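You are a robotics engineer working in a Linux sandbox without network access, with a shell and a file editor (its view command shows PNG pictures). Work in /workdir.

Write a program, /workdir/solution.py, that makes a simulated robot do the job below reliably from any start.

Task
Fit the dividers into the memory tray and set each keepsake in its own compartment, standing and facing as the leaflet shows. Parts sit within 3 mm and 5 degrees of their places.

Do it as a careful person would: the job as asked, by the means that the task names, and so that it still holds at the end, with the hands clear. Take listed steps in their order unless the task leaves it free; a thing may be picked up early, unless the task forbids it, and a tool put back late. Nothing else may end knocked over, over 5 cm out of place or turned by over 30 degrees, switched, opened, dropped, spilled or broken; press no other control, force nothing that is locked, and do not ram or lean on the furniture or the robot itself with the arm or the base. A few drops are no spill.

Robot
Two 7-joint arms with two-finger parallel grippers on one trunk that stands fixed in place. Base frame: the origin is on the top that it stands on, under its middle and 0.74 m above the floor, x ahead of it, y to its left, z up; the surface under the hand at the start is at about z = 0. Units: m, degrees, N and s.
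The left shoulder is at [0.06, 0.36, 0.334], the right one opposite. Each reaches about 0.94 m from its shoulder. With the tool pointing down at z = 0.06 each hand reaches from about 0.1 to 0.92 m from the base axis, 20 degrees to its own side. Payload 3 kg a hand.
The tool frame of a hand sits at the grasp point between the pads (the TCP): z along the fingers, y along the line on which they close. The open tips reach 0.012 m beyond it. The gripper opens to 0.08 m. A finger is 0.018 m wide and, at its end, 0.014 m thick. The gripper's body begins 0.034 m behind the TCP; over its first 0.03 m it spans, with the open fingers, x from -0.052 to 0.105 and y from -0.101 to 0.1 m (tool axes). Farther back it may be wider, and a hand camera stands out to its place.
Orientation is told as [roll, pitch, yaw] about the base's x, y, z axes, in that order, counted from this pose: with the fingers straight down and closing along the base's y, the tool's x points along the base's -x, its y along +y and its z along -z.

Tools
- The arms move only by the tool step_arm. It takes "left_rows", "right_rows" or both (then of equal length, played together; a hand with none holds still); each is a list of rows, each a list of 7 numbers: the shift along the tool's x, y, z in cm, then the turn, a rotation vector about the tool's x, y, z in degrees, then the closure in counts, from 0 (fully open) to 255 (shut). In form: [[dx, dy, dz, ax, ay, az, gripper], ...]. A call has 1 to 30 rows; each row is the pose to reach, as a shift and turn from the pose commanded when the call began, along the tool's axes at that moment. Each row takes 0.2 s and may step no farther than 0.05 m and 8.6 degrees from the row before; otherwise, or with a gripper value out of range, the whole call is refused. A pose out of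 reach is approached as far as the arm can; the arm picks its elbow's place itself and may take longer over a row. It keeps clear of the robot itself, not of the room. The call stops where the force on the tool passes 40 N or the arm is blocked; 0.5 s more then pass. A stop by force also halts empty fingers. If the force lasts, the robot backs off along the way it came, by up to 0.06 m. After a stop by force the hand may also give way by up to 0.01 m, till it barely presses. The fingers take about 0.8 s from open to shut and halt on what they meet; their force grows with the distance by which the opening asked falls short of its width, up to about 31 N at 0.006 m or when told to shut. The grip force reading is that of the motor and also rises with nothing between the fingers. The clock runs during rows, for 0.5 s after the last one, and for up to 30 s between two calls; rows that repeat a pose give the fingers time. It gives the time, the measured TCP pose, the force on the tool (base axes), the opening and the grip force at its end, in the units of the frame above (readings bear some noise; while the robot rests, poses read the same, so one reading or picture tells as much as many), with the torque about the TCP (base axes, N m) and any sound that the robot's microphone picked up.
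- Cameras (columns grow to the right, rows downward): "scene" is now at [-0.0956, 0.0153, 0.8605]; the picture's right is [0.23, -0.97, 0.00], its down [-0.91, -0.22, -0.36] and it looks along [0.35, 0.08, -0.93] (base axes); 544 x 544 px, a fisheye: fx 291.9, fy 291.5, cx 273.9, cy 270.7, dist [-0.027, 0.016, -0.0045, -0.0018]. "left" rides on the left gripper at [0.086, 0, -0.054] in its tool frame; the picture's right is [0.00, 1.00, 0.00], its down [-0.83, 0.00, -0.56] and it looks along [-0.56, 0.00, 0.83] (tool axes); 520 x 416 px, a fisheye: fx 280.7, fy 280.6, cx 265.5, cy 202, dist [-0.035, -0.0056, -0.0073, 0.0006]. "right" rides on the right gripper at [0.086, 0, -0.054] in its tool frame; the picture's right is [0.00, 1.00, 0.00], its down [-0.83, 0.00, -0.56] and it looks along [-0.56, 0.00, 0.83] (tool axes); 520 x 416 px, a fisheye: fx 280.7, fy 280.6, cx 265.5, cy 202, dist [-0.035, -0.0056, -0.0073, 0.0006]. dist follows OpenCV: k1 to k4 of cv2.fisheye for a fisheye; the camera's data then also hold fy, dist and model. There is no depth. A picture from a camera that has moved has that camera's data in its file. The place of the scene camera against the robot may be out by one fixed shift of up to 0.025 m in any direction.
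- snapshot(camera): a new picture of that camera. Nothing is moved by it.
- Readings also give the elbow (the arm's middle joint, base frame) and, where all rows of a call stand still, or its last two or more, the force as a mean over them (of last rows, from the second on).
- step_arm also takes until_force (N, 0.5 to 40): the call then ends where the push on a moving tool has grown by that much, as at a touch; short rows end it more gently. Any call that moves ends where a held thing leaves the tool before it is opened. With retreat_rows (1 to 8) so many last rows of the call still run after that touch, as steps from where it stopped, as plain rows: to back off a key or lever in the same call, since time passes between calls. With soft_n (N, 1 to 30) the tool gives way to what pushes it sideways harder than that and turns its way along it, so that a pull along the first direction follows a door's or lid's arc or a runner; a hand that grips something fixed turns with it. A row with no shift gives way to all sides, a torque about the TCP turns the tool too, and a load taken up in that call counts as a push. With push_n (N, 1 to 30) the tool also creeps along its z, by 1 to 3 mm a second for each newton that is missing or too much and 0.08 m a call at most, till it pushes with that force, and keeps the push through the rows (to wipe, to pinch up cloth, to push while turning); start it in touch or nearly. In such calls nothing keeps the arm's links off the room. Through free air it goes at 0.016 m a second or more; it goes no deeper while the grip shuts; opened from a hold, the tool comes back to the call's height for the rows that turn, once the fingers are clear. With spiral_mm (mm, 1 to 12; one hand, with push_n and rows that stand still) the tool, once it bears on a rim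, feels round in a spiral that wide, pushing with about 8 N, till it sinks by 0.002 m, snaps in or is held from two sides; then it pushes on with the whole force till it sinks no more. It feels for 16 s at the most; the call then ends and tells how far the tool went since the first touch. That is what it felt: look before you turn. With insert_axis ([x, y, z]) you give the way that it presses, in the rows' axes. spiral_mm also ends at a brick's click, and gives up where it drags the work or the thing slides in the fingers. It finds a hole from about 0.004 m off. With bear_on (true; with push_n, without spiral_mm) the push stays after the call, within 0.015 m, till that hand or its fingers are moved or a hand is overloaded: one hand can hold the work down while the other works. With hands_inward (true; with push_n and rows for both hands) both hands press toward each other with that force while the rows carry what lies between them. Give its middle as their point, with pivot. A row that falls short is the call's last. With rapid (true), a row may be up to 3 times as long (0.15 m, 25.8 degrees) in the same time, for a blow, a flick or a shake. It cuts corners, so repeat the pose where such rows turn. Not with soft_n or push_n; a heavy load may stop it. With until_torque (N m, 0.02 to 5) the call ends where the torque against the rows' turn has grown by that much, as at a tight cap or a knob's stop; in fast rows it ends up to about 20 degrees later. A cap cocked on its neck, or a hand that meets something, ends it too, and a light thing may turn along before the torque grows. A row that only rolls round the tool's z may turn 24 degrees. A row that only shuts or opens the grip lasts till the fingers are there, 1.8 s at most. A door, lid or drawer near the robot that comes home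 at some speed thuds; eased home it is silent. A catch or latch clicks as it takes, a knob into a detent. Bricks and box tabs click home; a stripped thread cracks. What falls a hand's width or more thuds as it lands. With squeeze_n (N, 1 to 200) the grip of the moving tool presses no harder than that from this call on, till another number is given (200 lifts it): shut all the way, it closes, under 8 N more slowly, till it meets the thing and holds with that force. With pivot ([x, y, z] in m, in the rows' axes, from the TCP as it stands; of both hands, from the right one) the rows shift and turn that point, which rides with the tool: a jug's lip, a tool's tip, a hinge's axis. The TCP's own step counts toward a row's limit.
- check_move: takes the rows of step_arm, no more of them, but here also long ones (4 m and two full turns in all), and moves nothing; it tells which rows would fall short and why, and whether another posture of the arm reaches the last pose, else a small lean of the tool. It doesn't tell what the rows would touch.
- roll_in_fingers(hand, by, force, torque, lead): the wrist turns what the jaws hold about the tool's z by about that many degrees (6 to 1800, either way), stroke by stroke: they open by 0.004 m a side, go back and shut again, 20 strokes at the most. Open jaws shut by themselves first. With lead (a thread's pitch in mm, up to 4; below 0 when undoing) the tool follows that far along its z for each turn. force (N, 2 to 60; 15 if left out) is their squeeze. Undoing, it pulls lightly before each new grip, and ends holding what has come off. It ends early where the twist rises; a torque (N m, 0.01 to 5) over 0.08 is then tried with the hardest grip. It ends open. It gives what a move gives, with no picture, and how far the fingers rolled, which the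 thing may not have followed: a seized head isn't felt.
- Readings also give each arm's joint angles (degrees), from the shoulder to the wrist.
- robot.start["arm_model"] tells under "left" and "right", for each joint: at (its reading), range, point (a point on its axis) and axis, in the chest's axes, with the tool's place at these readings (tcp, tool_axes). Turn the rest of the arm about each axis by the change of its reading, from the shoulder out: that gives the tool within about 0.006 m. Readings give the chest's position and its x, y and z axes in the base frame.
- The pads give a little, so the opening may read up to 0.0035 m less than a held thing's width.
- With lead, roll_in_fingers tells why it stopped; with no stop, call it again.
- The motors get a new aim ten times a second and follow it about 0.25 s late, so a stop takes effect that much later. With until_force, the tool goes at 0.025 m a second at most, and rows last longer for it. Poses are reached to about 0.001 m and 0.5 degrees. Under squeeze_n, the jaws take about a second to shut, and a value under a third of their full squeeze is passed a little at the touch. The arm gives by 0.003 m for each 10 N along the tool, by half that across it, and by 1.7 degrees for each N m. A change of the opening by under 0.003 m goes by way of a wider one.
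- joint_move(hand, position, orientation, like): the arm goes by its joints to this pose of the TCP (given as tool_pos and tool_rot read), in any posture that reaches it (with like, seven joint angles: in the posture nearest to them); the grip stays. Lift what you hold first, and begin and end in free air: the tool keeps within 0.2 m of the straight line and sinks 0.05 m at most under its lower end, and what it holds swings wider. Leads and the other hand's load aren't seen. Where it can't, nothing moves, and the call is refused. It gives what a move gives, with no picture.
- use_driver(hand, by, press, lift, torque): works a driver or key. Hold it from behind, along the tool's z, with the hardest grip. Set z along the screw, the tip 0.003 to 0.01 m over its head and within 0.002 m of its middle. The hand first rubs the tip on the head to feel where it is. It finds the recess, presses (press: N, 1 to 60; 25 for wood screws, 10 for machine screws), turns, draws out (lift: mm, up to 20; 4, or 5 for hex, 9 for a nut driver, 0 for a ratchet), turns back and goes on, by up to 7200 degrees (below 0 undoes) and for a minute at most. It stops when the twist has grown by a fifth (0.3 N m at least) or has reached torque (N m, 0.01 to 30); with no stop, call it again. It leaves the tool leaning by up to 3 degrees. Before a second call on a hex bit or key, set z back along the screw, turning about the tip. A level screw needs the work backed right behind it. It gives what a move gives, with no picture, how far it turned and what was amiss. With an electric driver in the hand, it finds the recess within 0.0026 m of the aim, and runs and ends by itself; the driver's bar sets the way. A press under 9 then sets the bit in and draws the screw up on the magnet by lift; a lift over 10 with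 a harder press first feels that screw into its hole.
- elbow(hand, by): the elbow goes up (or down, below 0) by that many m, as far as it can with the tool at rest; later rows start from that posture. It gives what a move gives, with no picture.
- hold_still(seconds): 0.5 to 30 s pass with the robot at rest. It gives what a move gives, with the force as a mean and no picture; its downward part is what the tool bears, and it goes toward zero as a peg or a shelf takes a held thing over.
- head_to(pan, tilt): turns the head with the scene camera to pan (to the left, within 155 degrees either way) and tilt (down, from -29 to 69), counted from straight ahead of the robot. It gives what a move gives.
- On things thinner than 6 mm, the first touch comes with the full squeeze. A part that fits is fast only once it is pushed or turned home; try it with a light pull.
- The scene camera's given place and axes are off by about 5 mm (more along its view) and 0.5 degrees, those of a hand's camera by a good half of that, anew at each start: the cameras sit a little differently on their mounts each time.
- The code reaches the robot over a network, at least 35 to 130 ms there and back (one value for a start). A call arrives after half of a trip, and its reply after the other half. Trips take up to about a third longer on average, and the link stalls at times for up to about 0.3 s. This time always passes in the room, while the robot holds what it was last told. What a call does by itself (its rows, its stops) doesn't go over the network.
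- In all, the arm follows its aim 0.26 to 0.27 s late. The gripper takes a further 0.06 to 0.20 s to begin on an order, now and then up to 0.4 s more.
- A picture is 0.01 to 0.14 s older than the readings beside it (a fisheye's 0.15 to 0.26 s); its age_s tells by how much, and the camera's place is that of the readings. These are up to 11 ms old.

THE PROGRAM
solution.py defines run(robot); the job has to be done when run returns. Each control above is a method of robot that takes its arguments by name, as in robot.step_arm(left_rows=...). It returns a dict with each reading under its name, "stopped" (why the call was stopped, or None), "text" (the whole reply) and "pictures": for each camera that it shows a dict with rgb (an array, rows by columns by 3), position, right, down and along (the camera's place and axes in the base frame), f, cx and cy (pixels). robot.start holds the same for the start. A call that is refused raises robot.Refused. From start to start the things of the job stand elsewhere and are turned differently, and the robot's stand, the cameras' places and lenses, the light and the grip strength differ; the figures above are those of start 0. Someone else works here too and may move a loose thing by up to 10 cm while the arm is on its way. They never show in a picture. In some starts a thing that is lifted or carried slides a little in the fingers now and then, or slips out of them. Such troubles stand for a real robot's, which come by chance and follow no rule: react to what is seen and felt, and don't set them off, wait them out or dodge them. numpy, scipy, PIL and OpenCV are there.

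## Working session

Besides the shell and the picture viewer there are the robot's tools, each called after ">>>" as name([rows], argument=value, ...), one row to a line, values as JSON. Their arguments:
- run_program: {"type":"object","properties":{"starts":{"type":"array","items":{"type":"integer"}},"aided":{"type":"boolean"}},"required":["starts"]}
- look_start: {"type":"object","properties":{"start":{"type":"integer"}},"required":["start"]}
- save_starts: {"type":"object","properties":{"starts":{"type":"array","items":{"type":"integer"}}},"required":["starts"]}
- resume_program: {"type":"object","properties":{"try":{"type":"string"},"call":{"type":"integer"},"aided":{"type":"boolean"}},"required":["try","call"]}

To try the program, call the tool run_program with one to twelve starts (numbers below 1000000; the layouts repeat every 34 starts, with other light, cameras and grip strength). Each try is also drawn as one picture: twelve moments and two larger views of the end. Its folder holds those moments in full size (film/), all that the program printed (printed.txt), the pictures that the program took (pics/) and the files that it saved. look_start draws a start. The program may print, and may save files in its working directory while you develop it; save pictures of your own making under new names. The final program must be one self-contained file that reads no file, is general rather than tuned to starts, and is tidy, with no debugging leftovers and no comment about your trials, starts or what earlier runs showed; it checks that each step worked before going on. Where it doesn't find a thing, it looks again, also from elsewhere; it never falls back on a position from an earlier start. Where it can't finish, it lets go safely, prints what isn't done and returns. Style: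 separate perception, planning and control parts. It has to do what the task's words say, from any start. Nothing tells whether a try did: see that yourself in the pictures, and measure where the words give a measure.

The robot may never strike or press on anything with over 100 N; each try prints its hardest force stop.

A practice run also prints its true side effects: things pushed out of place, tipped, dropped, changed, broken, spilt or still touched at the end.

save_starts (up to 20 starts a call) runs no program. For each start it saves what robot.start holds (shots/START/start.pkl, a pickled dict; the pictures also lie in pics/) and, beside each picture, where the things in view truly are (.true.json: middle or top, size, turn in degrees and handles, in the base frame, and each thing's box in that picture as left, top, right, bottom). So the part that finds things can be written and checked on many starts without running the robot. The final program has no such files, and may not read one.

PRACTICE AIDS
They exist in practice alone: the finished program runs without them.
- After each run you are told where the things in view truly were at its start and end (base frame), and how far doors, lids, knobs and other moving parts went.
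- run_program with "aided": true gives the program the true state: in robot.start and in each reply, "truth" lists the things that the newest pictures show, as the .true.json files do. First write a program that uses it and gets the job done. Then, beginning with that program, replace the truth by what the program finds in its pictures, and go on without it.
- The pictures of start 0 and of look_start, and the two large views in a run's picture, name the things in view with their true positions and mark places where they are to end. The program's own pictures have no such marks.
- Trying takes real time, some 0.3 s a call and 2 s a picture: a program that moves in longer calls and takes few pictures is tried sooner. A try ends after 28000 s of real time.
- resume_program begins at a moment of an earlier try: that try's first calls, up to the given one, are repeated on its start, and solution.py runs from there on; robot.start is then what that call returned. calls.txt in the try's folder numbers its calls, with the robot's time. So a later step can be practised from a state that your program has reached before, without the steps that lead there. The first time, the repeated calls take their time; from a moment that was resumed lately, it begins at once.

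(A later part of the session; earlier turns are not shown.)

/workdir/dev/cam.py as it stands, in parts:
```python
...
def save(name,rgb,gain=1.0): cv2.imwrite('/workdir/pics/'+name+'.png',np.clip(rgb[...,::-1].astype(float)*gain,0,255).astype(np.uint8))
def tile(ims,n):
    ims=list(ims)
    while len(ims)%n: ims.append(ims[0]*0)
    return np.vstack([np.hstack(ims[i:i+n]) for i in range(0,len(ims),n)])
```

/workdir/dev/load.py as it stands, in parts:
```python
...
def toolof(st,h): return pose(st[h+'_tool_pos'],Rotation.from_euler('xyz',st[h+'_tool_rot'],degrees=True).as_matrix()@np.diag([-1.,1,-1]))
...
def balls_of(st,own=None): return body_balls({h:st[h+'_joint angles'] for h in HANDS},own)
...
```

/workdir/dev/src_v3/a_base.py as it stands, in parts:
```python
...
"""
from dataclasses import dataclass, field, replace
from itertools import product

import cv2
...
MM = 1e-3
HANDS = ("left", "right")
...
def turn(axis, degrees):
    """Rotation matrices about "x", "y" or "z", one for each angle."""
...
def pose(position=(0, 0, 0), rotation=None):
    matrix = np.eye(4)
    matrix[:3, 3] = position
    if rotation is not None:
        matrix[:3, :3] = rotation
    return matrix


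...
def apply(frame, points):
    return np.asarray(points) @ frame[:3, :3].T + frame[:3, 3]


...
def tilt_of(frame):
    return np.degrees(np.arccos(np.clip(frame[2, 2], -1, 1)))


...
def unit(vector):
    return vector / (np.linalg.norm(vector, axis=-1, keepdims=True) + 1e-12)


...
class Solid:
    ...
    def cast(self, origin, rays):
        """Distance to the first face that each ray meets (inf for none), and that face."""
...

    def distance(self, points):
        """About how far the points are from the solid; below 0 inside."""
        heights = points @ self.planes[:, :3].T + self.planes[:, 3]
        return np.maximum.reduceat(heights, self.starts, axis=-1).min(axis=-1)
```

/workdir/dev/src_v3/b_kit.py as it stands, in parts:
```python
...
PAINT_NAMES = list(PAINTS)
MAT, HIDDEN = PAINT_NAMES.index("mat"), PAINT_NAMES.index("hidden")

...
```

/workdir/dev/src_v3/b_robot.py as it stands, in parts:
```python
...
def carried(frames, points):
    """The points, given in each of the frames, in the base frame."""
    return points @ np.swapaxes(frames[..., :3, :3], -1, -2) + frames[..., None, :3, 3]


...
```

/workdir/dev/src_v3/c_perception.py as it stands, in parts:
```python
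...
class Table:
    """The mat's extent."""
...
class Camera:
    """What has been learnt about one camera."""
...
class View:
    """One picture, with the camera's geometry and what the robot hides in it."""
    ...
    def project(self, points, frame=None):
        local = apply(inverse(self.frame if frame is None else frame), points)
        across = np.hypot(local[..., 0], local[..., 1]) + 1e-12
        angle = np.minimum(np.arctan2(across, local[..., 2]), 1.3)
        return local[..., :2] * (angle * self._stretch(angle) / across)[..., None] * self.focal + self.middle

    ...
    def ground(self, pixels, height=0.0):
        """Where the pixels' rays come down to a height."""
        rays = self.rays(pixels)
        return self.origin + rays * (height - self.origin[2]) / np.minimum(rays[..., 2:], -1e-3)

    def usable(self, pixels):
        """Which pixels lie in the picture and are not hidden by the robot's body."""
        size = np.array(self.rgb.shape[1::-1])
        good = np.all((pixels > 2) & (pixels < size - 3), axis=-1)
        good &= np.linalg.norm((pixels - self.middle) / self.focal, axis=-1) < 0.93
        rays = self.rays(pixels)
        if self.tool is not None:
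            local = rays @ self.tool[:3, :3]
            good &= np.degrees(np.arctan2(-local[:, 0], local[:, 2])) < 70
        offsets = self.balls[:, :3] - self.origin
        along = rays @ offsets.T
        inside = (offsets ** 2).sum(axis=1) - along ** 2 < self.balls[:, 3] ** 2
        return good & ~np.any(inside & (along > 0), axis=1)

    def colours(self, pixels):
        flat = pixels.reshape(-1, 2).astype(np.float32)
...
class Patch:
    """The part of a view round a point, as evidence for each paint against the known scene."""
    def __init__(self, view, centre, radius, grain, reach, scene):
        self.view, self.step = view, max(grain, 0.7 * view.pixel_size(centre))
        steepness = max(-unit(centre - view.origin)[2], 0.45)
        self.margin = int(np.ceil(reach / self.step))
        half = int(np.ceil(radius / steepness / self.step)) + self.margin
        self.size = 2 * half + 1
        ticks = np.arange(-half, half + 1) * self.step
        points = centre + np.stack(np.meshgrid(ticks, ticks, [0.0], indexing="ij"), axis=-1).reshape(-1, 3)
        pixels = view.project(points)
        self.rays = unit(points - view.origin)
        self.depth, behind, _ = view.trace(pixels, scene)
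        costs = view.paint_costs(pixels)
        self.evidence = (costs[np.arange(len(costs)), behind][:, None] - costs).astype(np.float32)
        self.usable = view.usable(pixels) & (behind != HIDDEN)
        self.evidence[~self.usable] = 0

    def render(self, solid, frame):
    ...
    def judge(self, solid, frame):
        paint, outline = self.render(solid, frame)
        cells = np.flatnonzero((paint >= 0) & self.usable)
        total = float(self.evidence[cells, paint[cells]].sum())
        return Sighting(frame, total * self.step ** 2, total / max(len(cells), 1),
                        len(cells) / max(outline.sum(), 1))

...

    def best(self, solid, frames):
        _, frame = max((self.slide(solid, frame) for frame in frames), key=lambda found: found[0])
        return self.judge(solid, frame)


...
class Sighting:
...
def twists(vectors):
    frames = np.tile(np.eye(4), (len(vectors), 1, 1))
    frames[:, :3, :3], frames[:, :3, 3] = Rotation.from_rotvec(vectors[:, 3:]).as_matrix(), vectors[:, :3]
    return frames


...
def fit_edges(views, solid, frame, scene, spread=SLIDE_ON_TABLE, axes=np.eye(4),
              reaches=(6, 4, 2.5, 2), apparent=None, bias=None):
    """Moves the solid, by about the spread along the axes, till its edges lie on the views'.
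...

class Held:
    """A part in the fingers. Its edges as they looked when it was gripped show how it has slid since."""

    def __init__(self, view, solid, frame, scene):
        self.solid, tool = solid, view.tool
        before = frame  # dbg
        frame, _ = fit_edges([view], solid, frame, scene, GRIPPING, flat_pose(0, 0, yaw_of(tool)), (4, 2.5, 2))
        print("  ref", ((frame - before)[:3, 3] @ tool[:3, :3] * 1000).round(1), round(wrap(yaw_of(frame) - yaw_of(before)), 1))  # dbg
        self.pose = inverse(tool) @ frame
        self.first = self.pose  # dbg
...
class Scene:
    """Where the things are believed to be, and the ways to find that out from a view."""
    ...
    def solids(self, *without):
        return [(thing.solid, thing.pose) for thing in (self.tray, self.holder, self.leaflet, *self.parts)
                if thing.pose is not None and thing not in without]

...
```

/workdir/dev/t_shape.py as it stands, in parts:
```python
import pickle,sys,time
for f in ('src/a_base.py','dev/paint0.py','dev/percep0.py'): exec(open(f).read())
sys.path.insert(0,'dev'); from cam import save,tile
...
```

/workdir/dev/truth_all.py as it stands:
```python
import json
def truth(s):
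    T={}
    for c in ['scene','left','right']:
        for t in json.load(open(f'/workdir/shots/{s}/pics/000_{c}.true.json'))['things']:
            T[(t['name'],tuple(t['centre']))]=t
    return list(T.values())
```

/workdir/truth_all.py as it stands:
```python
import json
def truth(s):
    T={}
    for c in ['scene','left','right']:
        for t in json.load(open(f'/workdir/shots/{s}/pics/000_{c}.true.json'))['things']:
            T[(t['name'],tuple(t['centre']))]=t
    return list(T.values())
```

```bash
cd /workdir && export OMP_NUM_THREADS=1 OPENBLAS_NUM_THREADS=1 && cat > dev/drops.py <<'E'
from load import *
D=pickle.load(open('/workdir/dev/drops.pkl','rb'))
BAD=(49,59,61,62)
def case(k):
    """scene (as believed at the last view), part, views (head first)"""
    d=D[k]; sc=Scene(); b=d['views'][-1]['belief']; sc.table=Table(*b['table'])
    for t,p in zip((sc.tray,sc.holder,sc.leaflet,*sc.parts),b['poses']): t.pose=p
    for p,f in zip(sc.parts,b['fitted']): p.fitted=f
    vs=[]
    for v in d['views']:
        name,st=v['name'],v['st']
        hand=(toolof(st,name),st[name+'_grip_width']) if name in HANDS else ()
        vs.append(View(v['pic'],Camera(*v['belief']['camera']),sc.table,balls_of(st,name),*hand))
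    return sc,sc.parts[d['part']],vs
def crop(v,c,r,size=160,gain=1.25):
    c=v.project(np.array(c)).round().astype(int); im=cv2.copyMakeBorder(np.clip(v.rgb*gain,0,255).astype(np.uint8),400,400,400,400,0)
    return cv2.resize(im[c[1]+400-r:c[1]+400+r,c[0]+400-r:c[0]+400+r],(size,size),interpolation=cv2.INTER_CUBIC)
E
cat > dev/t1.py <<'E'
from drops import *
ks=[k for k,d in enumerate(D) if k not in BAD and d['part']>4 and d['truth']['tilt']>10]
ims=[]
for k in ks:
    sc,p,vs=case(k); im=crop(vs[1],D[k]['truth']['centre'],45).copy(); cv2.putText(im,f"{k} t{D[k]['truth']['tilt']}",(3,12),0,0.45,(255,255,0)); ims.append(im)
save('m',tile(ims,9)); print(len(ks))
E
cd dev && python t1.py
```

```text
46
```

View /workdir/pics/m.png

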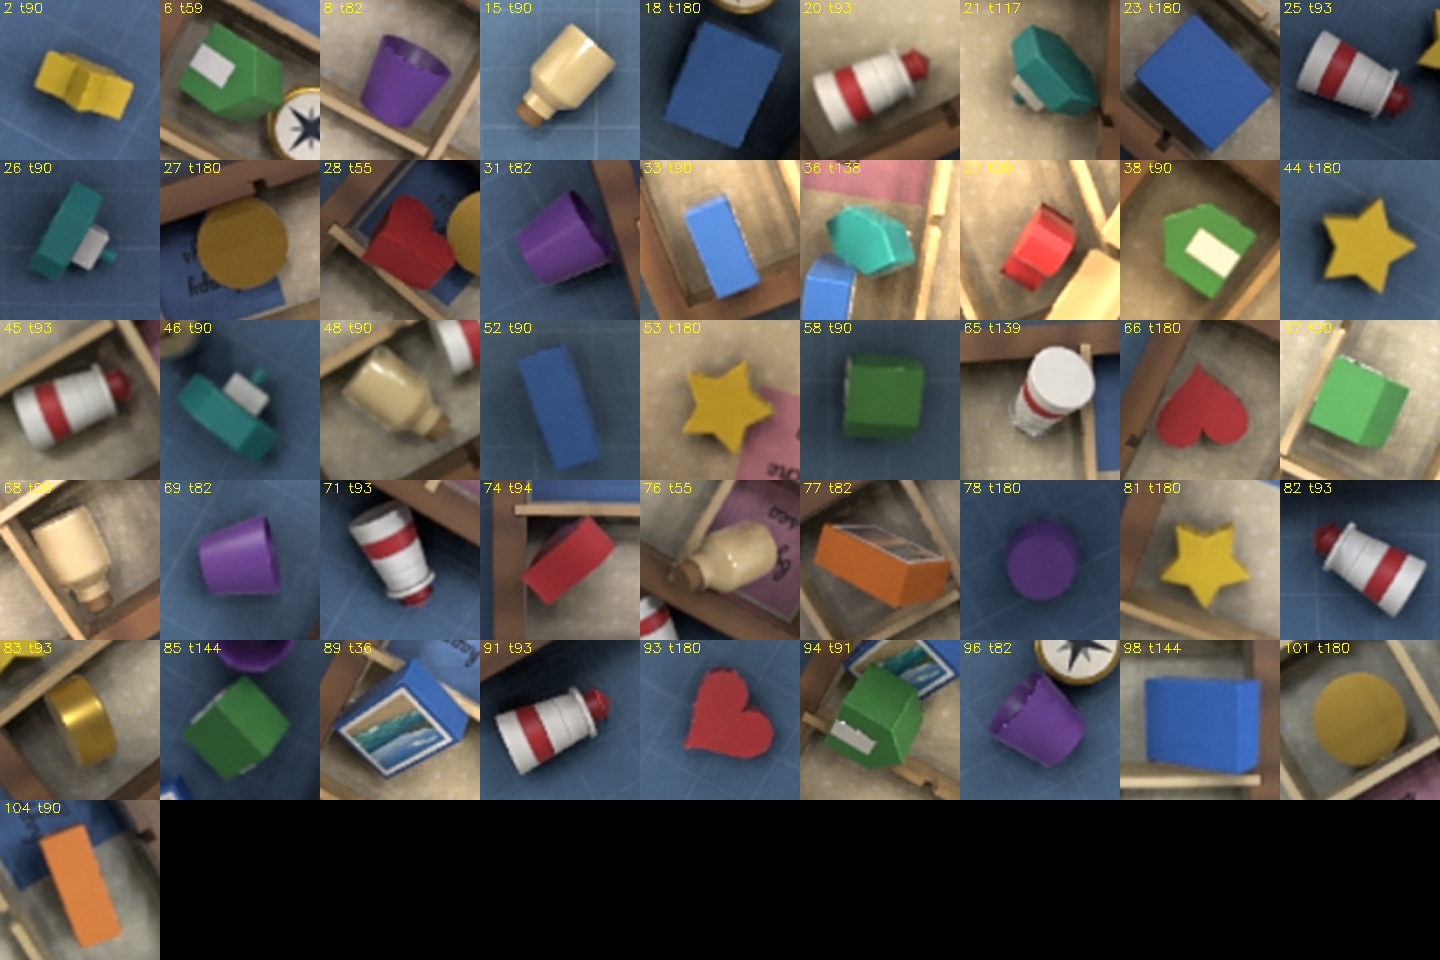

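```bash
cd /workdir && export OMP_NUM_THREADS=1 OPENBLAS_NUM_THREADS=1 && python - <<'E'
import re
p='src/a_base.py'; s=open(p).read()
s=s.replace('''from dataclasses import dataclass, field, replace
''','''from dataclasses import dataclass, field, replace
from functools import cached_property
''')
s=s.replace('''    def distance(self, points):
        """About how far''','''    @cached_property
    def skin(self):
        """Points spread evenly over the surface, and the face of each."""
        random, points, faces = np.random.default_rng(0), [], []
        for origin in self.centre + 10 * self.radius * unit(random.normal(size=(200, 3))):
            rays = unit(self.centre + self.radius * random.uniform(-1, 1, (400, 3)) - origin)
            depth, face = self.cast(origin, rays)
            hit = np.isfinite(depth)
            points.extend(origin + rays[hit] * depth[hit, None])
            faces.extend(face[hit])
        chosen, gaps = [0], np.inf
        for _ in range(299):
            gaps = np.minimum(gaps, np.linalg.norm(points - points[chosen[-1]], axis=1))
            chosen.append(gaps.argmax())
        return np.array(points)[chosen], np.array(faces)[chosen]

    def distance(self, points):
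        """About how far''')
s=s.replace('''            chosen.append(gaps.argmax())
        return np.array(points)[chosen], np.array(faces)[chosen]''','''            chosen.append(gaps.argmax())
        return points[chosen], np.array(faces)[chosen]''').replace("        chosen, gaps = [0], np.inf\n","        points, chosen, gaps = np.array(points), [0], np.inf\n")
open(p,'w').write(s)

p='src/c_perception.py'; s=open(p).read()
s=s.replace('''        offsets = self.balls[:, :3] - self.origin
        along = rays @ offsets.T
        inside = (offsets ** 2).sum(axis=1) - along ** 2 < self.balls[:, 3] ** 2
        return good & ~np.any(inside & (along > 0), axis=1)
''','''        offsets = self.balls[:, :3] - self.origin
        along = rays @ offsets.T
        inside = self.balls[:, 3] ** 2 + along ** 2 - (offsets ** 2).sum(axis=1)
        entry = self.origin[2] + (along - np.sqrt(inside.clip(0))) * rays[:, 2:]
        return good & ~np.any((inside > 0) & (along > 0) & (entry > 0.015), axis=1)
''')
s=s.replace('''        self.rays = unit(points - view.origin)
        self.depth, behind, _''','''        self.points, self.rays = points, unit(points - view.origin)
        self.depth, behind, _''')
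s=s.replace('''        self.usable = view.usable(pixels) & (behind != HIDDEN)
''','''        self.usable = view.usable(pixels) & (behind != HIDDEN)
        self.behind = behind
''')
s=s.replace('''    def best(self, solid, frames):
''','''    def weigh(self, solid, frames):
        """The evidence for the solid at each of many poses, as a mean over its surface."""
        points, faces = solid.skin
        sights = carried(frames, points) - self.view.origin
        lengths = np.linalg.norm(sights, axis=-1)
        facing = -np.sum(sights * (solid.planes[faces, :3] @ np.swapaxes(frames[:, :3, :3], 1, 2)), axis=-1) / lengths
        corner = self.points[0] - self.view.origin
        cells = ((sights[..., :2] * corner[2] / sights[..., 2:] - corner[:2]) / self.step).round().astype(int)
        inside = np.all((cells >= 0) & (cells < self.size), axis=-1)
        cells = cells @ (self.size, 1) * inside
        shown = inside & (facing > 0) & (lengths < self.depth[cells] + 2 * MM)
        return np.mean(self.evidence[cells, solid.paints[faces]] * facing * shown, axis=1)

    def suspects(self, solid):
        """Places that show the solid's paints where the scene has none, the likeliest first."""
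        evidence = self.evidence[:, np.unique(solid.paints)].max(axis=1) * (self.behind != PAPER)
        evidence = ndimage.gaussian_filter(evidence.reshape(self.size, self.size), 0.007 / self.step)
        peaks = np.flatnonzero((evidence == ndimage.maximum_filter(evidence, 0.08 / self.step)) & (evidence > 1))
        print("  suspects", [(*(self.points[k, :2] * 1000).round().astype(int).tolist(), round(float(evidence.ravel()[k]), 1)) for k in peaks])  # dbg
        return self.points[peaks[np.argsort(-evidence.ravel()[peaks])]]

    def best(self, solid, frames):
''')
s=s.replace('''class Held:
''','''def guess_poses(patches, solid, spot):
    """The poses near a spot, lying any way, that the patches of several views speak for most."""
    def weigh(frames):
        return sum(patch.weigh(solid, frames @ pose(-solid.centre)) for patch in patches) - 20 * sunk(frames)

    def sunk(frames):
        return np.maximum(-carried(frames, solid.corners - solid.centre)[..., 2].min(axis=1), 0)

    random, halves = np.random.default_rng(0), (solid.high - solid.low) / 2
    stride = np.concatenate([np.ones(3), 1.5 / np.sqrt(halves @ halves - halves ** 2)])
    frames = np.tile(np.eye(4), (8000, 1, 1))
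    frames[:, :3, :3] = Rotation.random(len(frames), random).as_matrix()
    frames[:, :3, 3] = spot + random.normal(size=(len(frames), 3)) * 0.012
    if solid.radius > 0.05:   # a long thing lies about level, and the spot may be anywhere along it
        yaws, rolls = random.uniform(0, 360, (2, len(frames)))
        frames[:, :3, :3] = turn("z", yaws) @ turn("y", random.normal(0, 4, len(frames))) @ turn("x", rolls)
        frames[:, :3, 3] += frames[:, :3, 0] * random.uniform(-1, 1, (len(frames), 1)) * solid.radius
    scores = np.concatenate([weigh(chunk) for chunk in np.split(frames, 8)])
    for count, shift in zip(np.geomspace(200, 12, 16).astype(int), np.geomspace(0.006, 0.0007, 16)):
        frames = frames[np.argsort(-scores)[:count]]
        tries = 1500 // count
        steps = random.normal(size=(count, tries, 6)) * shift * stride * (random.random((count, tries, 6)) < 0.6)
        steps[:, 0] = 0
        steps[..., 0] *= max(1, solid.radius / 0.03)
        tried = frames[:, None] @ twists(steps.reshape(-1, 6)).reshape(count, tries, 4, 4)
        scores = weigh(tried.reshape(-1, 4, 4)).reshape(count, tries)
        frames, scores = tried[np.arange(count), scores.argmax(axis=1)], scores.max(axis=1)
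    return frames[np.argsort(-scores)] @ pose(-solid.centre)


def locate(views, solid, spot, scene):
    """The best sighting of a solid near a spot, however it lies."""
    patches = [Patch(view, spot, solid.radius, solid.grain, solid.radius + 0.02, scene) for view in views]
    spread = np.array([0.002, 0.002, 0.002, 0.1, 0.1, 0.1])
    sightings = []
    for guess in guess_poses(patches, solid, spot):
        frame, share = fit_edges(views, solid, guess, scene, spread, reaches=(4, 3, 2, 2))
        judged = [patch.judge(solid, frame) for patch in patches]
        sightings.append(Sighting(frame, *np.mean([(one.evidence, one.clarity, one.visible) for one in judged], axis=0), share))
    return sightings


class Held:
''')
open(p,'w').write(s)
p='src/b_kit.py'; s=open(p).read()
s=s.replace('''MAT, HIDDEN = PAINT_NAMES.index("mat"), PAINT_NAMES.index("hidden")''','''MAT, PAPER, HIDDEN = map(PAINT_NAMES.index, ("mat", "paper", "hidden"))''')
open(p,'w').write(s)
E
cat > dev/t_loc.py <<'E'
from drops import *
import builtins
ks=[int(a) for a in sys.argv[2:]] or [k for k in range(len(D)) if k not in BAD][int(sys.argv[1])::2]
out={}
for k in ks:
    sc,p,vs=case(k); t=D[k]['truth']; c=np.array(t['centre']); others=sc.solids(p); t0=time.time()
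    lines=[]; print=lambda *a: lines.append(' '.join(map(str,a)))
    import load; load.print=print
    g=vs[1].ground(np.array([vs[1].middle]),0.015)[0]
    sus=Patch(vs[1],g,0.0,0.0025,0.25,others).suspects(p.solid)
    lim=0.03+p.solid.radius
    hit=[i for i,s in enumerate(sus) if np.linalg.norm((s-c)[:2])<lim]
    spot=sus[hit[0]] if hit else c*[1,1,0]+[0,0,0.015]
    t1=time.time(); S=locate(vs[1:4],p.solid,spot,others); out[k]=(spot,[(s.pose,s.evidence,s.clarity,s.visible,s.edge_share) for s in S])
    b=max(S,key=lambda s:s.evidence*s.edge_share); e=(apply(b.pose,p.solid.centre)-c)*1000
    builtins.print(k,p.name[:9],'sus',hit[:1],len(sus),'tilt',t['tilt'],round(tilt_of(b.pose)),e.round(1),f'c{b.clarity:.1f} v{b.visible:.2f} e{b.edge_share:.2f} t{t1-t0:.1f}+{time.time()-t1:.1f}',flush=True)
pickle.dump(out,open(f'/tmp/loc{sys.argv[1]}.pkl','wb'))
E
cd dev && python t_loc.py 9 0 2 6 8 18 22 25 42
```

```text
0 short div sus [] 0 tilt 0 10 [ -6.9  11.7 -51.1] c0.3 v0.30 e0.16 t0.5+15.2
2 star sus [0] 1 tilt 90 89 [0.  1.9 1.6] c4.0 v1.00 e0.93 t0.4+8.1
6 beach hut sus [0] 3 tilt 59 60 [-0.3  0.2  0.8] c3.6 v1.00 e0.94 t0.5+8.5
8 pail sus [0] 1 tilt 82 82 [0.5 0.4 0.9] c3.3 v0.99 e0.87 t0.5+10.0
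18 beach pho sus [0] 5 tilt 180 179 [-0.1 -0.  -0.3] c4.0 v1.00 e0.86 t0.5+9.0
22 short div sus [0] 2 tilt 90 90 [-0.2 -0.1  1.5] c2.9 v1.00 e0.87 t0.5+12.3
25 lighthous sus [0] 1 tilt 93 95 [0.2 1.  1.1] c4.3 v1.00 e0.87 t0.5+9.8
42 short div sus [0] 1 tilt 64 74 [-1.1  0.7 -1.1] c2.3 v0.97 e0.79 t0.5+13.1
```

```bash
cd /workdir && wc -l src/*.py && cat build.sh && cat src/a_base.py src/b_kit.py
```

```text
   190 src/a_base.py
   182 src/b_kit.py
   120 src/b_robot.py
   692 src/c_perception.py
   377 src/d_planning.py
   242 src/e_control.py
   480 src/f_task.py
  2283 total
#!/bin/sh
cd /workdir
if [ "$1" = final ]; then cat src/*.py | grep -v '# dbg$' > solution.py; else cat src/*.py dev/wrap.py $1 > solution.py; fi
python -m py_compile solution.py
"""Fits the dividers into the memory tray and sets each keepsake in its compartment.

Parts of this file:
  geometry    poses and solids
  the kit     shapes of the things, and where the leaflet wants them
  perception  cameras, finding things, fitting their shapes to pictures
  planning    arm postures, clearance, paths, choice of hand and grip
  control     guarded motions of the robot
  the job     the steps in the leaflet's order, each checked before the next

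Lengths are in metres (in millimetres where shapes are written down), angles in degrees,
poses are 4 x 4 matrices in the base frame.
"""
from dataclasses import dataclass, field, replace
from functools import cached_property
from itertools import product

import cv2
import numpy as np
from scipy import ndimage
from scipy.optimize import least_squares, linear_sum_assignment
from scipy.sparse.csgraph import dijkstra
from scipy.spatial import ConvexHull
from scipy.spatial.transform import Rotation

MM = 1e-3
HANDS = ("left", "right")


# ======================================================================================
# Geometry
# ======================================================================================

def turn(axis, degrees):
    """Rotation matrices about "x", "y" or "z", one for each angle."""
    k = "xyz".index(axis)
    i, j = (k + 1) % 3, (k + 2) % 3
    angle = np.radians(degrees)
    matrix = np.zeros(np.shape(angle) + (3, 3))
    matrix[..., k, k] = 1
    matrix[..., i, i] = matrix[..., j, j] = np.cos(angle)
    matrix[..., j, i] = np.sin(angle)
    matrix[..., i, j] = -np.sin(angle)
    return matrix


def pose(position=(0, 0, 0), rotation=None):
    matrix = np.eye(4)
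    matrix[:3, 3] = position
    if rotation is not None:
        matrix[:3, :3] = rotation
    return matrix


def flat_pose(x, y, yaw=0.0, z=0.0):
    return pose((x, y, z), turn("z", yaw))


def twist(vector):
    """The pose of a shift (m) and a rotation vector (rad)."""
    return pose(vector[:3], Rotation.from_rotvec(vector[3:]).as_matrix())


def inverse(frame):
    return pose(-frame[:3, :3].T @ frame[:3, 3], frame[:3, :3].T)


def apply(frame, points):
    return np.asarray(points) @ frame[:3, :3].T + frame[:3, 3]


def raised(frame, height):
    return pose((0, 0, height)) @ frame


def yaw_of(frame):
    return np.degrees(np.arctan2(frame[1, 0], frame[0, 0]))


def tilt_of(frame):
    return np.degrees(np.arccos(np.clip(frame[2, 2], -1, 1)))


def rotation_vector(matrix):
    return Rotation.from_matrix(matrix[:3, :3]).as_rotvec(degrees=True)


def difference(a, b):
    """Distance and angle between two poses."""
    return np.linalg.norm(a[:3, 3] - b[:3, 3]), np.linalg.norm(rotation_vector(inverse(a) @ b))


def wrap(angle, period=360.0):
    return (angle + period / 2) % period - period / 2


def unit(vector):
    return vector / (np.linalg.norm(vector, axis=-1, keepdims=True) + 1e-12)


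def box(x, y, z):
    """Corners of a box from its ranges along the three axes."""
    return np.array(list(product(x, y, z)), float)


def prism(outline, bottom, top):
    return np.array([(x, y, z) for x, y in outline for z in (bottom, top)], float)


def circle(radius, centre=(0, 0), sides=24):
    angles = np.linspace(0, 2 * np.pi, sides, endpoint=False)
    return np.column_stack([np.cos(angles), np.sin(angles)]) * radius + centre


def lathe(*rings, sides=24):
    """Corners of a round body from (radius, height) pairs."""
    return np.array([(x, y, z) for radius, z in rings for x, y in circle(radius, sides=sides)])


class Solid:
    """A union of convex pieces, each given as (paint, corners in mm)."""

    def __init__(self, *pieces, spacing=1.5):
        planes, paints, starts, points, tangents = [], [], [], [], []
        for paint, corners in pieces:
            hull = ConvexHull(corners * MM)
            _, first, face_of = np.unique(hull.equations.round(6), axis=0,
                                          return_index=True, return_inverse=True)
            starts.append(len(planes))
            planes.extend(hull.equations[first])
            paints.extend([PAINT_NAMES.index(paint)] * len(first))
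            for facet, k in product(range(len(hull.simplices)), range(3)):
                if face_of[facet] < face_of[hull.neighbors[facet, k]]:
                    a, b = hull.points[np.delete(hull.simplices[facet], k)]
                    count = int(round(np.linalg.norm(b - a) / (spacing * MM)))
                    points.extend(a + (b - a) * (i + 0.5) / count for i in range(count))
                    tangents.extend([unit(b - a)] * count)
        self.planes, self.paints, self.starts = np.array(planes), np.array(paints), np.array(starts)
        self.piece_of = np.searchsorted(self.starts, np.arange(len(planes)), side="right") - 1
        _, distinct = np.unique((np.array(points) / (0.4 * MM)).round(), axis=0, return_index=True)
        self.edge_points = np.array(points)[distinct]
        self.edge_tangents = np.array(tangents)[distinct]
        corners = np.vstack([corners for _, corners in pieces]) * MM
        self.corners = corners[ConvexHull(corners).vertices]
        self.low, self.high = corners.min(0), corners.max(0)
        self.centre = (self.low + self.high) / 2
        self.radius = np.linalg.norm(corners - self.centre, axis=1).max()
        self.grain = min(self.radius / 18, (self.high - self.low).min() / 2.5)   # a step that resolves its shape
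        self.reach = np.linalg.norm(corners, axis=1).max()

    def cast(self, origin, rays):
        """Distance to the first face that each ray meets (inf for none), and that face."""
        depth, face = np.full(len(rays), np.inf), np.zeros(len(rays), int)
        offset = self.centre - origin
        near = np.flatnonzero(offset @ offset - (rays @ offset) ** 2 < self.radius ** 2)
        if len(near):
            slope = rays[near] @ self.planes[:, :3].T
            slope[np.abs(slope) < 1e-9] = 1e-9
            reach = -(self.planes[:, :3] @ origin + self.planes[:, 3]) / slope
            entries = np.where(slope < 0, reach, -np.inf)
            enter = np.maximum.reduceat(entries, self.starts, axis=1)
            leave = np.minimum.reduceat(np.where(slope > 0, reach, np.inf), self.starts, axis=1)
            enter[(enter > leave) | (enter < 0)] = np.inf
            piece = enter.argmin(axis=1)
            depth[near] = enter.min(axis=1)
            face[near] = np.where(self.piece_of == piece[:, None], entries, -np.inf).argmax(axis=1)
        return depth, face

    @cached_property
    def skin(self):
        """Points spread evenly over the surface, and the face of each."""
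        random, points, faces = np.random.default_rng(0), [], []
        for origin in self.centre + 10 * self.radius * unit(random.normal(size=(200, 3))):
            rays = unit(self.centre + self.radius * random.uniform(-1, 1, (400, 3)) - origin)
            depth, face = self.cast(origin, rays)
            hit = np.isfinite(depth)
            points.extend(origin + rays[hit] * depth[hit, None])
            faces.extend(face[hit])
        points, chosen, gaps = np.array(points), [0], np.inf
        for _ in range(299):
            gaps = np.minimum(gaps, np.linalg.norm(points - points[chosen[-1]], axis=1))
            chosen.append(gaps.argmax())
        return points[chosen], np.array(faces)[chosen]

    def distance(self, points):
        """About how far the points are from the solid; below 0 inside."""
        heights = points @ self.planes[:, :3].T + self.planes[:, 3]
        return np.maximum.reduceat(heights, self.starts, axis=-1).min(axis=-1)


# ======================================================================================
# The kit
# ======================================================================================

# Colours of upward faces as a camera without a colour cast sees them beside the mat.
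PAINTS = {
    "mat": (61, 80, 101), "walnut": (90, 68, 51), "lining": (184, 172, 150), "slot": (45, 34, 24),
    "pink": (174, 128, 143), "card": (70, 92, 124), "beech": (152, 128, 100), "oak": (100, 76, 55),
    "paper": (165, 160, 155), "white": (180, 176, 168), "navy": (42, 62, 108), "sky": (105, 134, 161),
    "sea": (67, 109, 117), "sand": (156, 136, 111), "orange": (148, 88, 56), "dusk": (70, 55, 66),
    "glow": (144, 98, 70), "yellow": (177, 148, 47), "red": (145, 48, 51), "teal": (40, 88, 90),
    "green": (62, 108, 62), "purple": (46, 30, 70), "brass": (106, 93, 56), "needle": (42, 44, 48),
    "glass": (134, 117, 90), "cork": (108, 82, 58), "hidden": (0, 0, 0),
}
PAINT_NAMES = list(PAINTS)
MAT, PAPER, HIDDEN = map(PAINT_NAMES.index, ("mat", "paper", "hidden"))

PITCH = 62          # from one compartment to the next, mm
FLOOR, RIM = 10, 34  # heights of the tray's floor and of its rim and fitted dividers, mm
DEPTH = RIM - FLOOR
SLOT_WIDTH, SLOT_DEPTH = 4.8, 4.6
GROOVES = (-84, -42, 0, 42, 84)   # across the holder, mm
GROOVE_FLOOR = 6
SHIFT_ALLOWED, TURN_ALLOWED = 3 * MM, 5   # how far from its place a part may sit


def print_on(paint, outline, height, layer=1):
    """A flat print on a top face."""
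    return paint, prism(outline, height - 0.5, height + 0.03 * layer)


def rectangle(x, y):
    return list(product(x, y))


def tray_solid(slots):
    half, deep = SLOT_WIDTH / 2, SLOT_DEPTH
    pieces = [("lining", box((-122, 122), (-91, 91), (0, FLOOR))),
              print_on("pink", rectangle((-58, -4), (35, 89)), FLOOR),
              print_on("card", rectangle((66, 120), (-89, -35)), FLOOR)]
    for s in (-1, 1):
        pieces += [("walnut", box((-135, 135), (91 * s, 104 * s), (0, RIM))),
                   ("walnut", box((122 * s, 135 * s), (-91, 91), (0, RIM)))]
        if slots:
            pieces += [("slot", box((x - half, x + half), (90.97 * s, (91 + deep) * s), (FLOOR, RIM + 0.03)))
                       for x in (-PITCH, 0, PITCH)]
            pieces += [("slot", box((121.97 * s, (122 + deep) * s), (y - half, y + half), (FLOOR, RIM + 0.03)))
                       for y in (-PITCH / 2, PITCH / 2)]
    return Solid(*pieces, spacing=3)


def divider_solid(length, notches, whole, notched):
    """A strip that is whole over one range of heights and notched over the other."""
    ends = [-length / 2, *(x + side for x in notches for side in (-2.4, 2.4)), length / 2]
    teeth = [("beech", box(ends[i:i + 2], (-2, 2), notched)) for i in range(0, len(ends), 2)]
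    return Solid(("beech", box((-length / 2, length / 2), (-2, 2), whole)), *teeth, spacing=2)


def holder_solid(loaded):
    pieces = [("oak", box((-60, 60), (y + 2.5 * s, y + 9 * s), (GROOVE_FLOOR, 15)))
              for y in GROOVES for s in (-1, 1)]
    if loaded:
        pieces += [("beech", box((-95, 95), (y - 2, y + 2), (GROOVE_FLOOR, GROOVE_FLOOR + 24))) for y in GROOVES]
    return Solid(("oak", box((-60, 60), (-100, 100), (0, GROOVE_FLOOR))), *pieces, spacing=4)


def photo_solid(frame_paint, x, y, bands):
    """A framed photo of half sizes x and y; bands are (paint, lower edge, upper edge)."""
    return Solid((frame_paint, box((-x, x), (-y, y), (1.4, 17.3))),
                 print_on("white", rectangle((2 - x, x - 2), (2 - y, y - 2)), 17.8),
                 *(print_on(paint, rectangle((4.5 - x, x - 4.5), edges), 17.8, 2) for paint, *edges in bands))


def pointed(paint, angles, tip, root, spread, bottom, top):
    """Kites from the middle outward, such as the points of a star."""
    def at(radius, angle):
        return radius * np.cos(np.radians(angle)), radius * np.sin(np.radians(angle))
    return [(paint, prism([(0, 0), at(root, a - spread), at(tip, a), at(root, a + spread)], bottom, top))
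            for a in angles]


HALF_HEART = [(0, -15.5), (4.5, -10.3), (13.5, -2.5), (17.3, 2.5), (19, 8), (17.8, 13), (14.3, 16.3),
              (9, 17.4), (4, 15.5), (0, 10)]

TRAY = tray_solid(slots=True)
HOLDER, LOADED_HOLDER = holder_solid(loaded=False), holder_solid(loaded=True)
LEAFLET = Solid(("paper", np.vstack([box((-210, 210), (-96, 96), (0,)), box((-210, 210), (38, 42), (265,))])),
                spacing=10)
LONG_DIVIDER = divider_solid(252, (-PITCH, 0, PITCH), whole=(0, 12), notched=(12, 24))
SHORT_DIVIDER = divider_solid(190, (-PITCH / 2, PITCH / 2), whole=(12, 24), notched=(0, 12))

# The keepsakes as they show in pictures, where their lowest millimetre is lost in shadow.
BEACH_PHOTO = photo_solid("navy", 21.8, 16.8, [("sand", -12.3, -7), ("sea", -7, 2), ("sky", 2, 12.3)])
SUNSET_PHOTO = photo_solid("orange", 16.8, 21.8, [("dusk", -17.3, -3), ("glow", -3, 9), ("dusk", 9, 17.3)])
STAR = Solid(*pointed("yellow", range(90, 450, 72), 20, 10.8, 36, 1.3, 16.5))
HEART = Solid(*(("red", prism([(s * x, y) for x, y in HALF_HEART], 0.5, 16.5)) for s in (-1, 1)))
COMPASS = Solid(("brass", lathe((17.8, 0.8), (17.8, 15.4), (16.6, 17))), print_on("white", circle(15.1), 17),
                *pointed("needle", range(0, 360, 90), 14.3, 3.3, 45, 16.5, 17.06))
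BOAT = Solid(("teal", prism([(-20.5, 0), (20.5, 0), *rectangle((-10, 10), (-10.7, 10.7))], 1.3, 14)),
             ("white", box((-8, 8), (-6, 6), (14, 23.2))), ("teal", lathe((3, 23.2), (3, 30.7), sides=10)))
HUT = Solid(("green", np.vstack([box((-14.9, 14.9), (-13.8, 13.8), (1.1, 22.8)), box((0,), (-13.8, 13.8), (33.6,))])),
            ("white", box((-5, 5), (-14, 14), (1.1, 19))))
PAIL = Solid(("purple", lathe((12.4, 0.6), (16.4, 27.4))))
BOTTLE = Solid(("glass", lathe((12.2, 0.6), (12.4, 24.1), (7, 31))),
               ("glass", lathe((6.8, 31), (6.8, 36), sides=16)),
               ("cork", lathe((5.7, 36), (6.1, 41.6), sides=16)))
LIGHTHOUSE = Solid(("white", lathe((13, 0.7), (12, 8.2), sides=16)), ("red", lathe((12, 8.2), (11.2, 16.2), sides=16)),
                   ("white", lathe((11.2, 16.2), (9.7, 32), sides=16)), ("white", lathe((11, 32), (11, 34.2), sides=16)),
                   ("red", lathe((5.5, 34.2), (5.5, 40.6), sides=12)), ("red", lathe((7.8, 40.6), (0.2, 46.8), sides=12)))

ROUND = 45   # the period of a round thing: the steps in which grips on it are tried


@dataclass(frozen=True)
class Grip:
    """A way to hold a thing, in its own frame (mm): the pads close along y turned by angle."""
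    width: float
    tips: float      # height of the fingertips over the thing's base
    angle: float = 0
    x: float = 0
    y: float = 0
    cost: float = 0  # of a grip that is only second best


@dataclass(eq=False)
class Thing:
    name: str
    solid: Solid
    period: int = 360    # the turn after which it looks the same
    pose: np.ndarray = None

    def covers(self, point, margin=0.0):
        """Whether a point lies over the thing, or within the margin of it."""
        return np.all(np.abs(apply(inverse(self.pose), point)[:2]) < self.solid.high[:2] + margin)

    def alike(self, frame):
        """The poses that can't be told from this one."""
        return [frame @ flat_pose(0, 0, angle) for angle in range(0, 360, self.period)]

    def turned_like(self, frame, model):
        """The pose that can't be told from the frame and is nearest to the model."""
        angle = yaw_of(inverse(frame) @ model)
        return frame @ flat_pose(0, 0, angle if self.period == ROUND else angle - wrap(angle, self.period))


@dataclass(eq=False)
class Part(Thing):
    place: np.ndarray = None    # in the tray's frame
    grips: tuple = ()
    draggable: bool = False     # it is squat and has a level top, by which the fingertips can drag it
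    fitted: bool = False

    @property
    def is_divider(self):
        return self.solid in (LONG_DIVIDER, SHORT_DIVIDER)


def leaflet_steps():
    """The parts, in the order in which the leaflet has them fitted."""
    def part(name, solid, period, column, row, *grips, yaw=0, draggable=False):
        place = flat_pose(column * PITCH * MM, row * PITCH * MM, yaw, FLOOR * MM)
        if 180 % period:
            grips += tuple(replace(grip, angle=grip.angle + 180) for grip in grips)
        return Part(name, solid, period, place=place, grips=grips, draggable=draggable)

    long_grips = [Grip(4, 11, x=x, cost=cost) for x, cost in ((0, 0), (-40, 2), (40, 3), (-93, 5), (93, 6))]
    short_grips = [Grip(4, 11, x=x, cost=cost) for x, cost in ((-8, 0), (-62, 3), (62, 5))]
    return [
        *(part("long divider", LONG_DIVIDER, 180, 0, row, *long_grips) for row in (0.5, -0.5)),
        *(part("short divider", SHORT_DIVIDER, 180, column, 0, *short_grips, yaw=90) for column in (-1, 0, 1)),
        part("beach photo", BEACH_PHOTO, 360, -1.5, 1, Grip(34, 7), Grip(44, 7, 90, cost=0.5), draggable=True),
        part("star", STAR, 72, 0.5, 1, Grip(35, 6.5, y=2.5), draggable=True),
        part("lighthouse", LIGHTHOUSE, ROUND, 1.5, 1, Grip(22, 16), Grip(22, 26, cost=5)),
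        part("boat", BOAT, 180, -1.5, 0, Grip(12, 14.5), Grip(16, 14.5, 90, cost=1), Grip(6, 26, cost=8)),
        part("compass", COMPASS, 90, -0.5, 0, *(Grip(36, 6.5, angle) for angle in (0, 30, 60)), draggable=True),
        part("heart", HEART, 360, 0.5, 0, Grip(33, 6.5, 41, -3.3, 3.8), Grip(33, 6.5, -41, 3.3, 3.8),
             Grip(38, 6.5, 90, y=7, cost=1), Grip(33, 6.5, y=1, cost=2), draggable=True),
        part("beach hut", HUT, 180, 1.5, 0, Grip(28, 26), Grip(30, 12, 90, cost=6)),
        part("sand bottle", BOTTLE, ROUND, -1.5, -1, Grip(24.6, 9), Grip(13.6, 31.5, cost=5)),
        part("sunset photo", SUNSET_PHOTO, 360, -0.5, -1, Grip(34, 7, 90), Grip(44, 7, cost=0.5), draggable=True),
        part("pail", PAIL, ROUND, 0.5, -1, Grip(33, 15), draggable=True),
    ]
```

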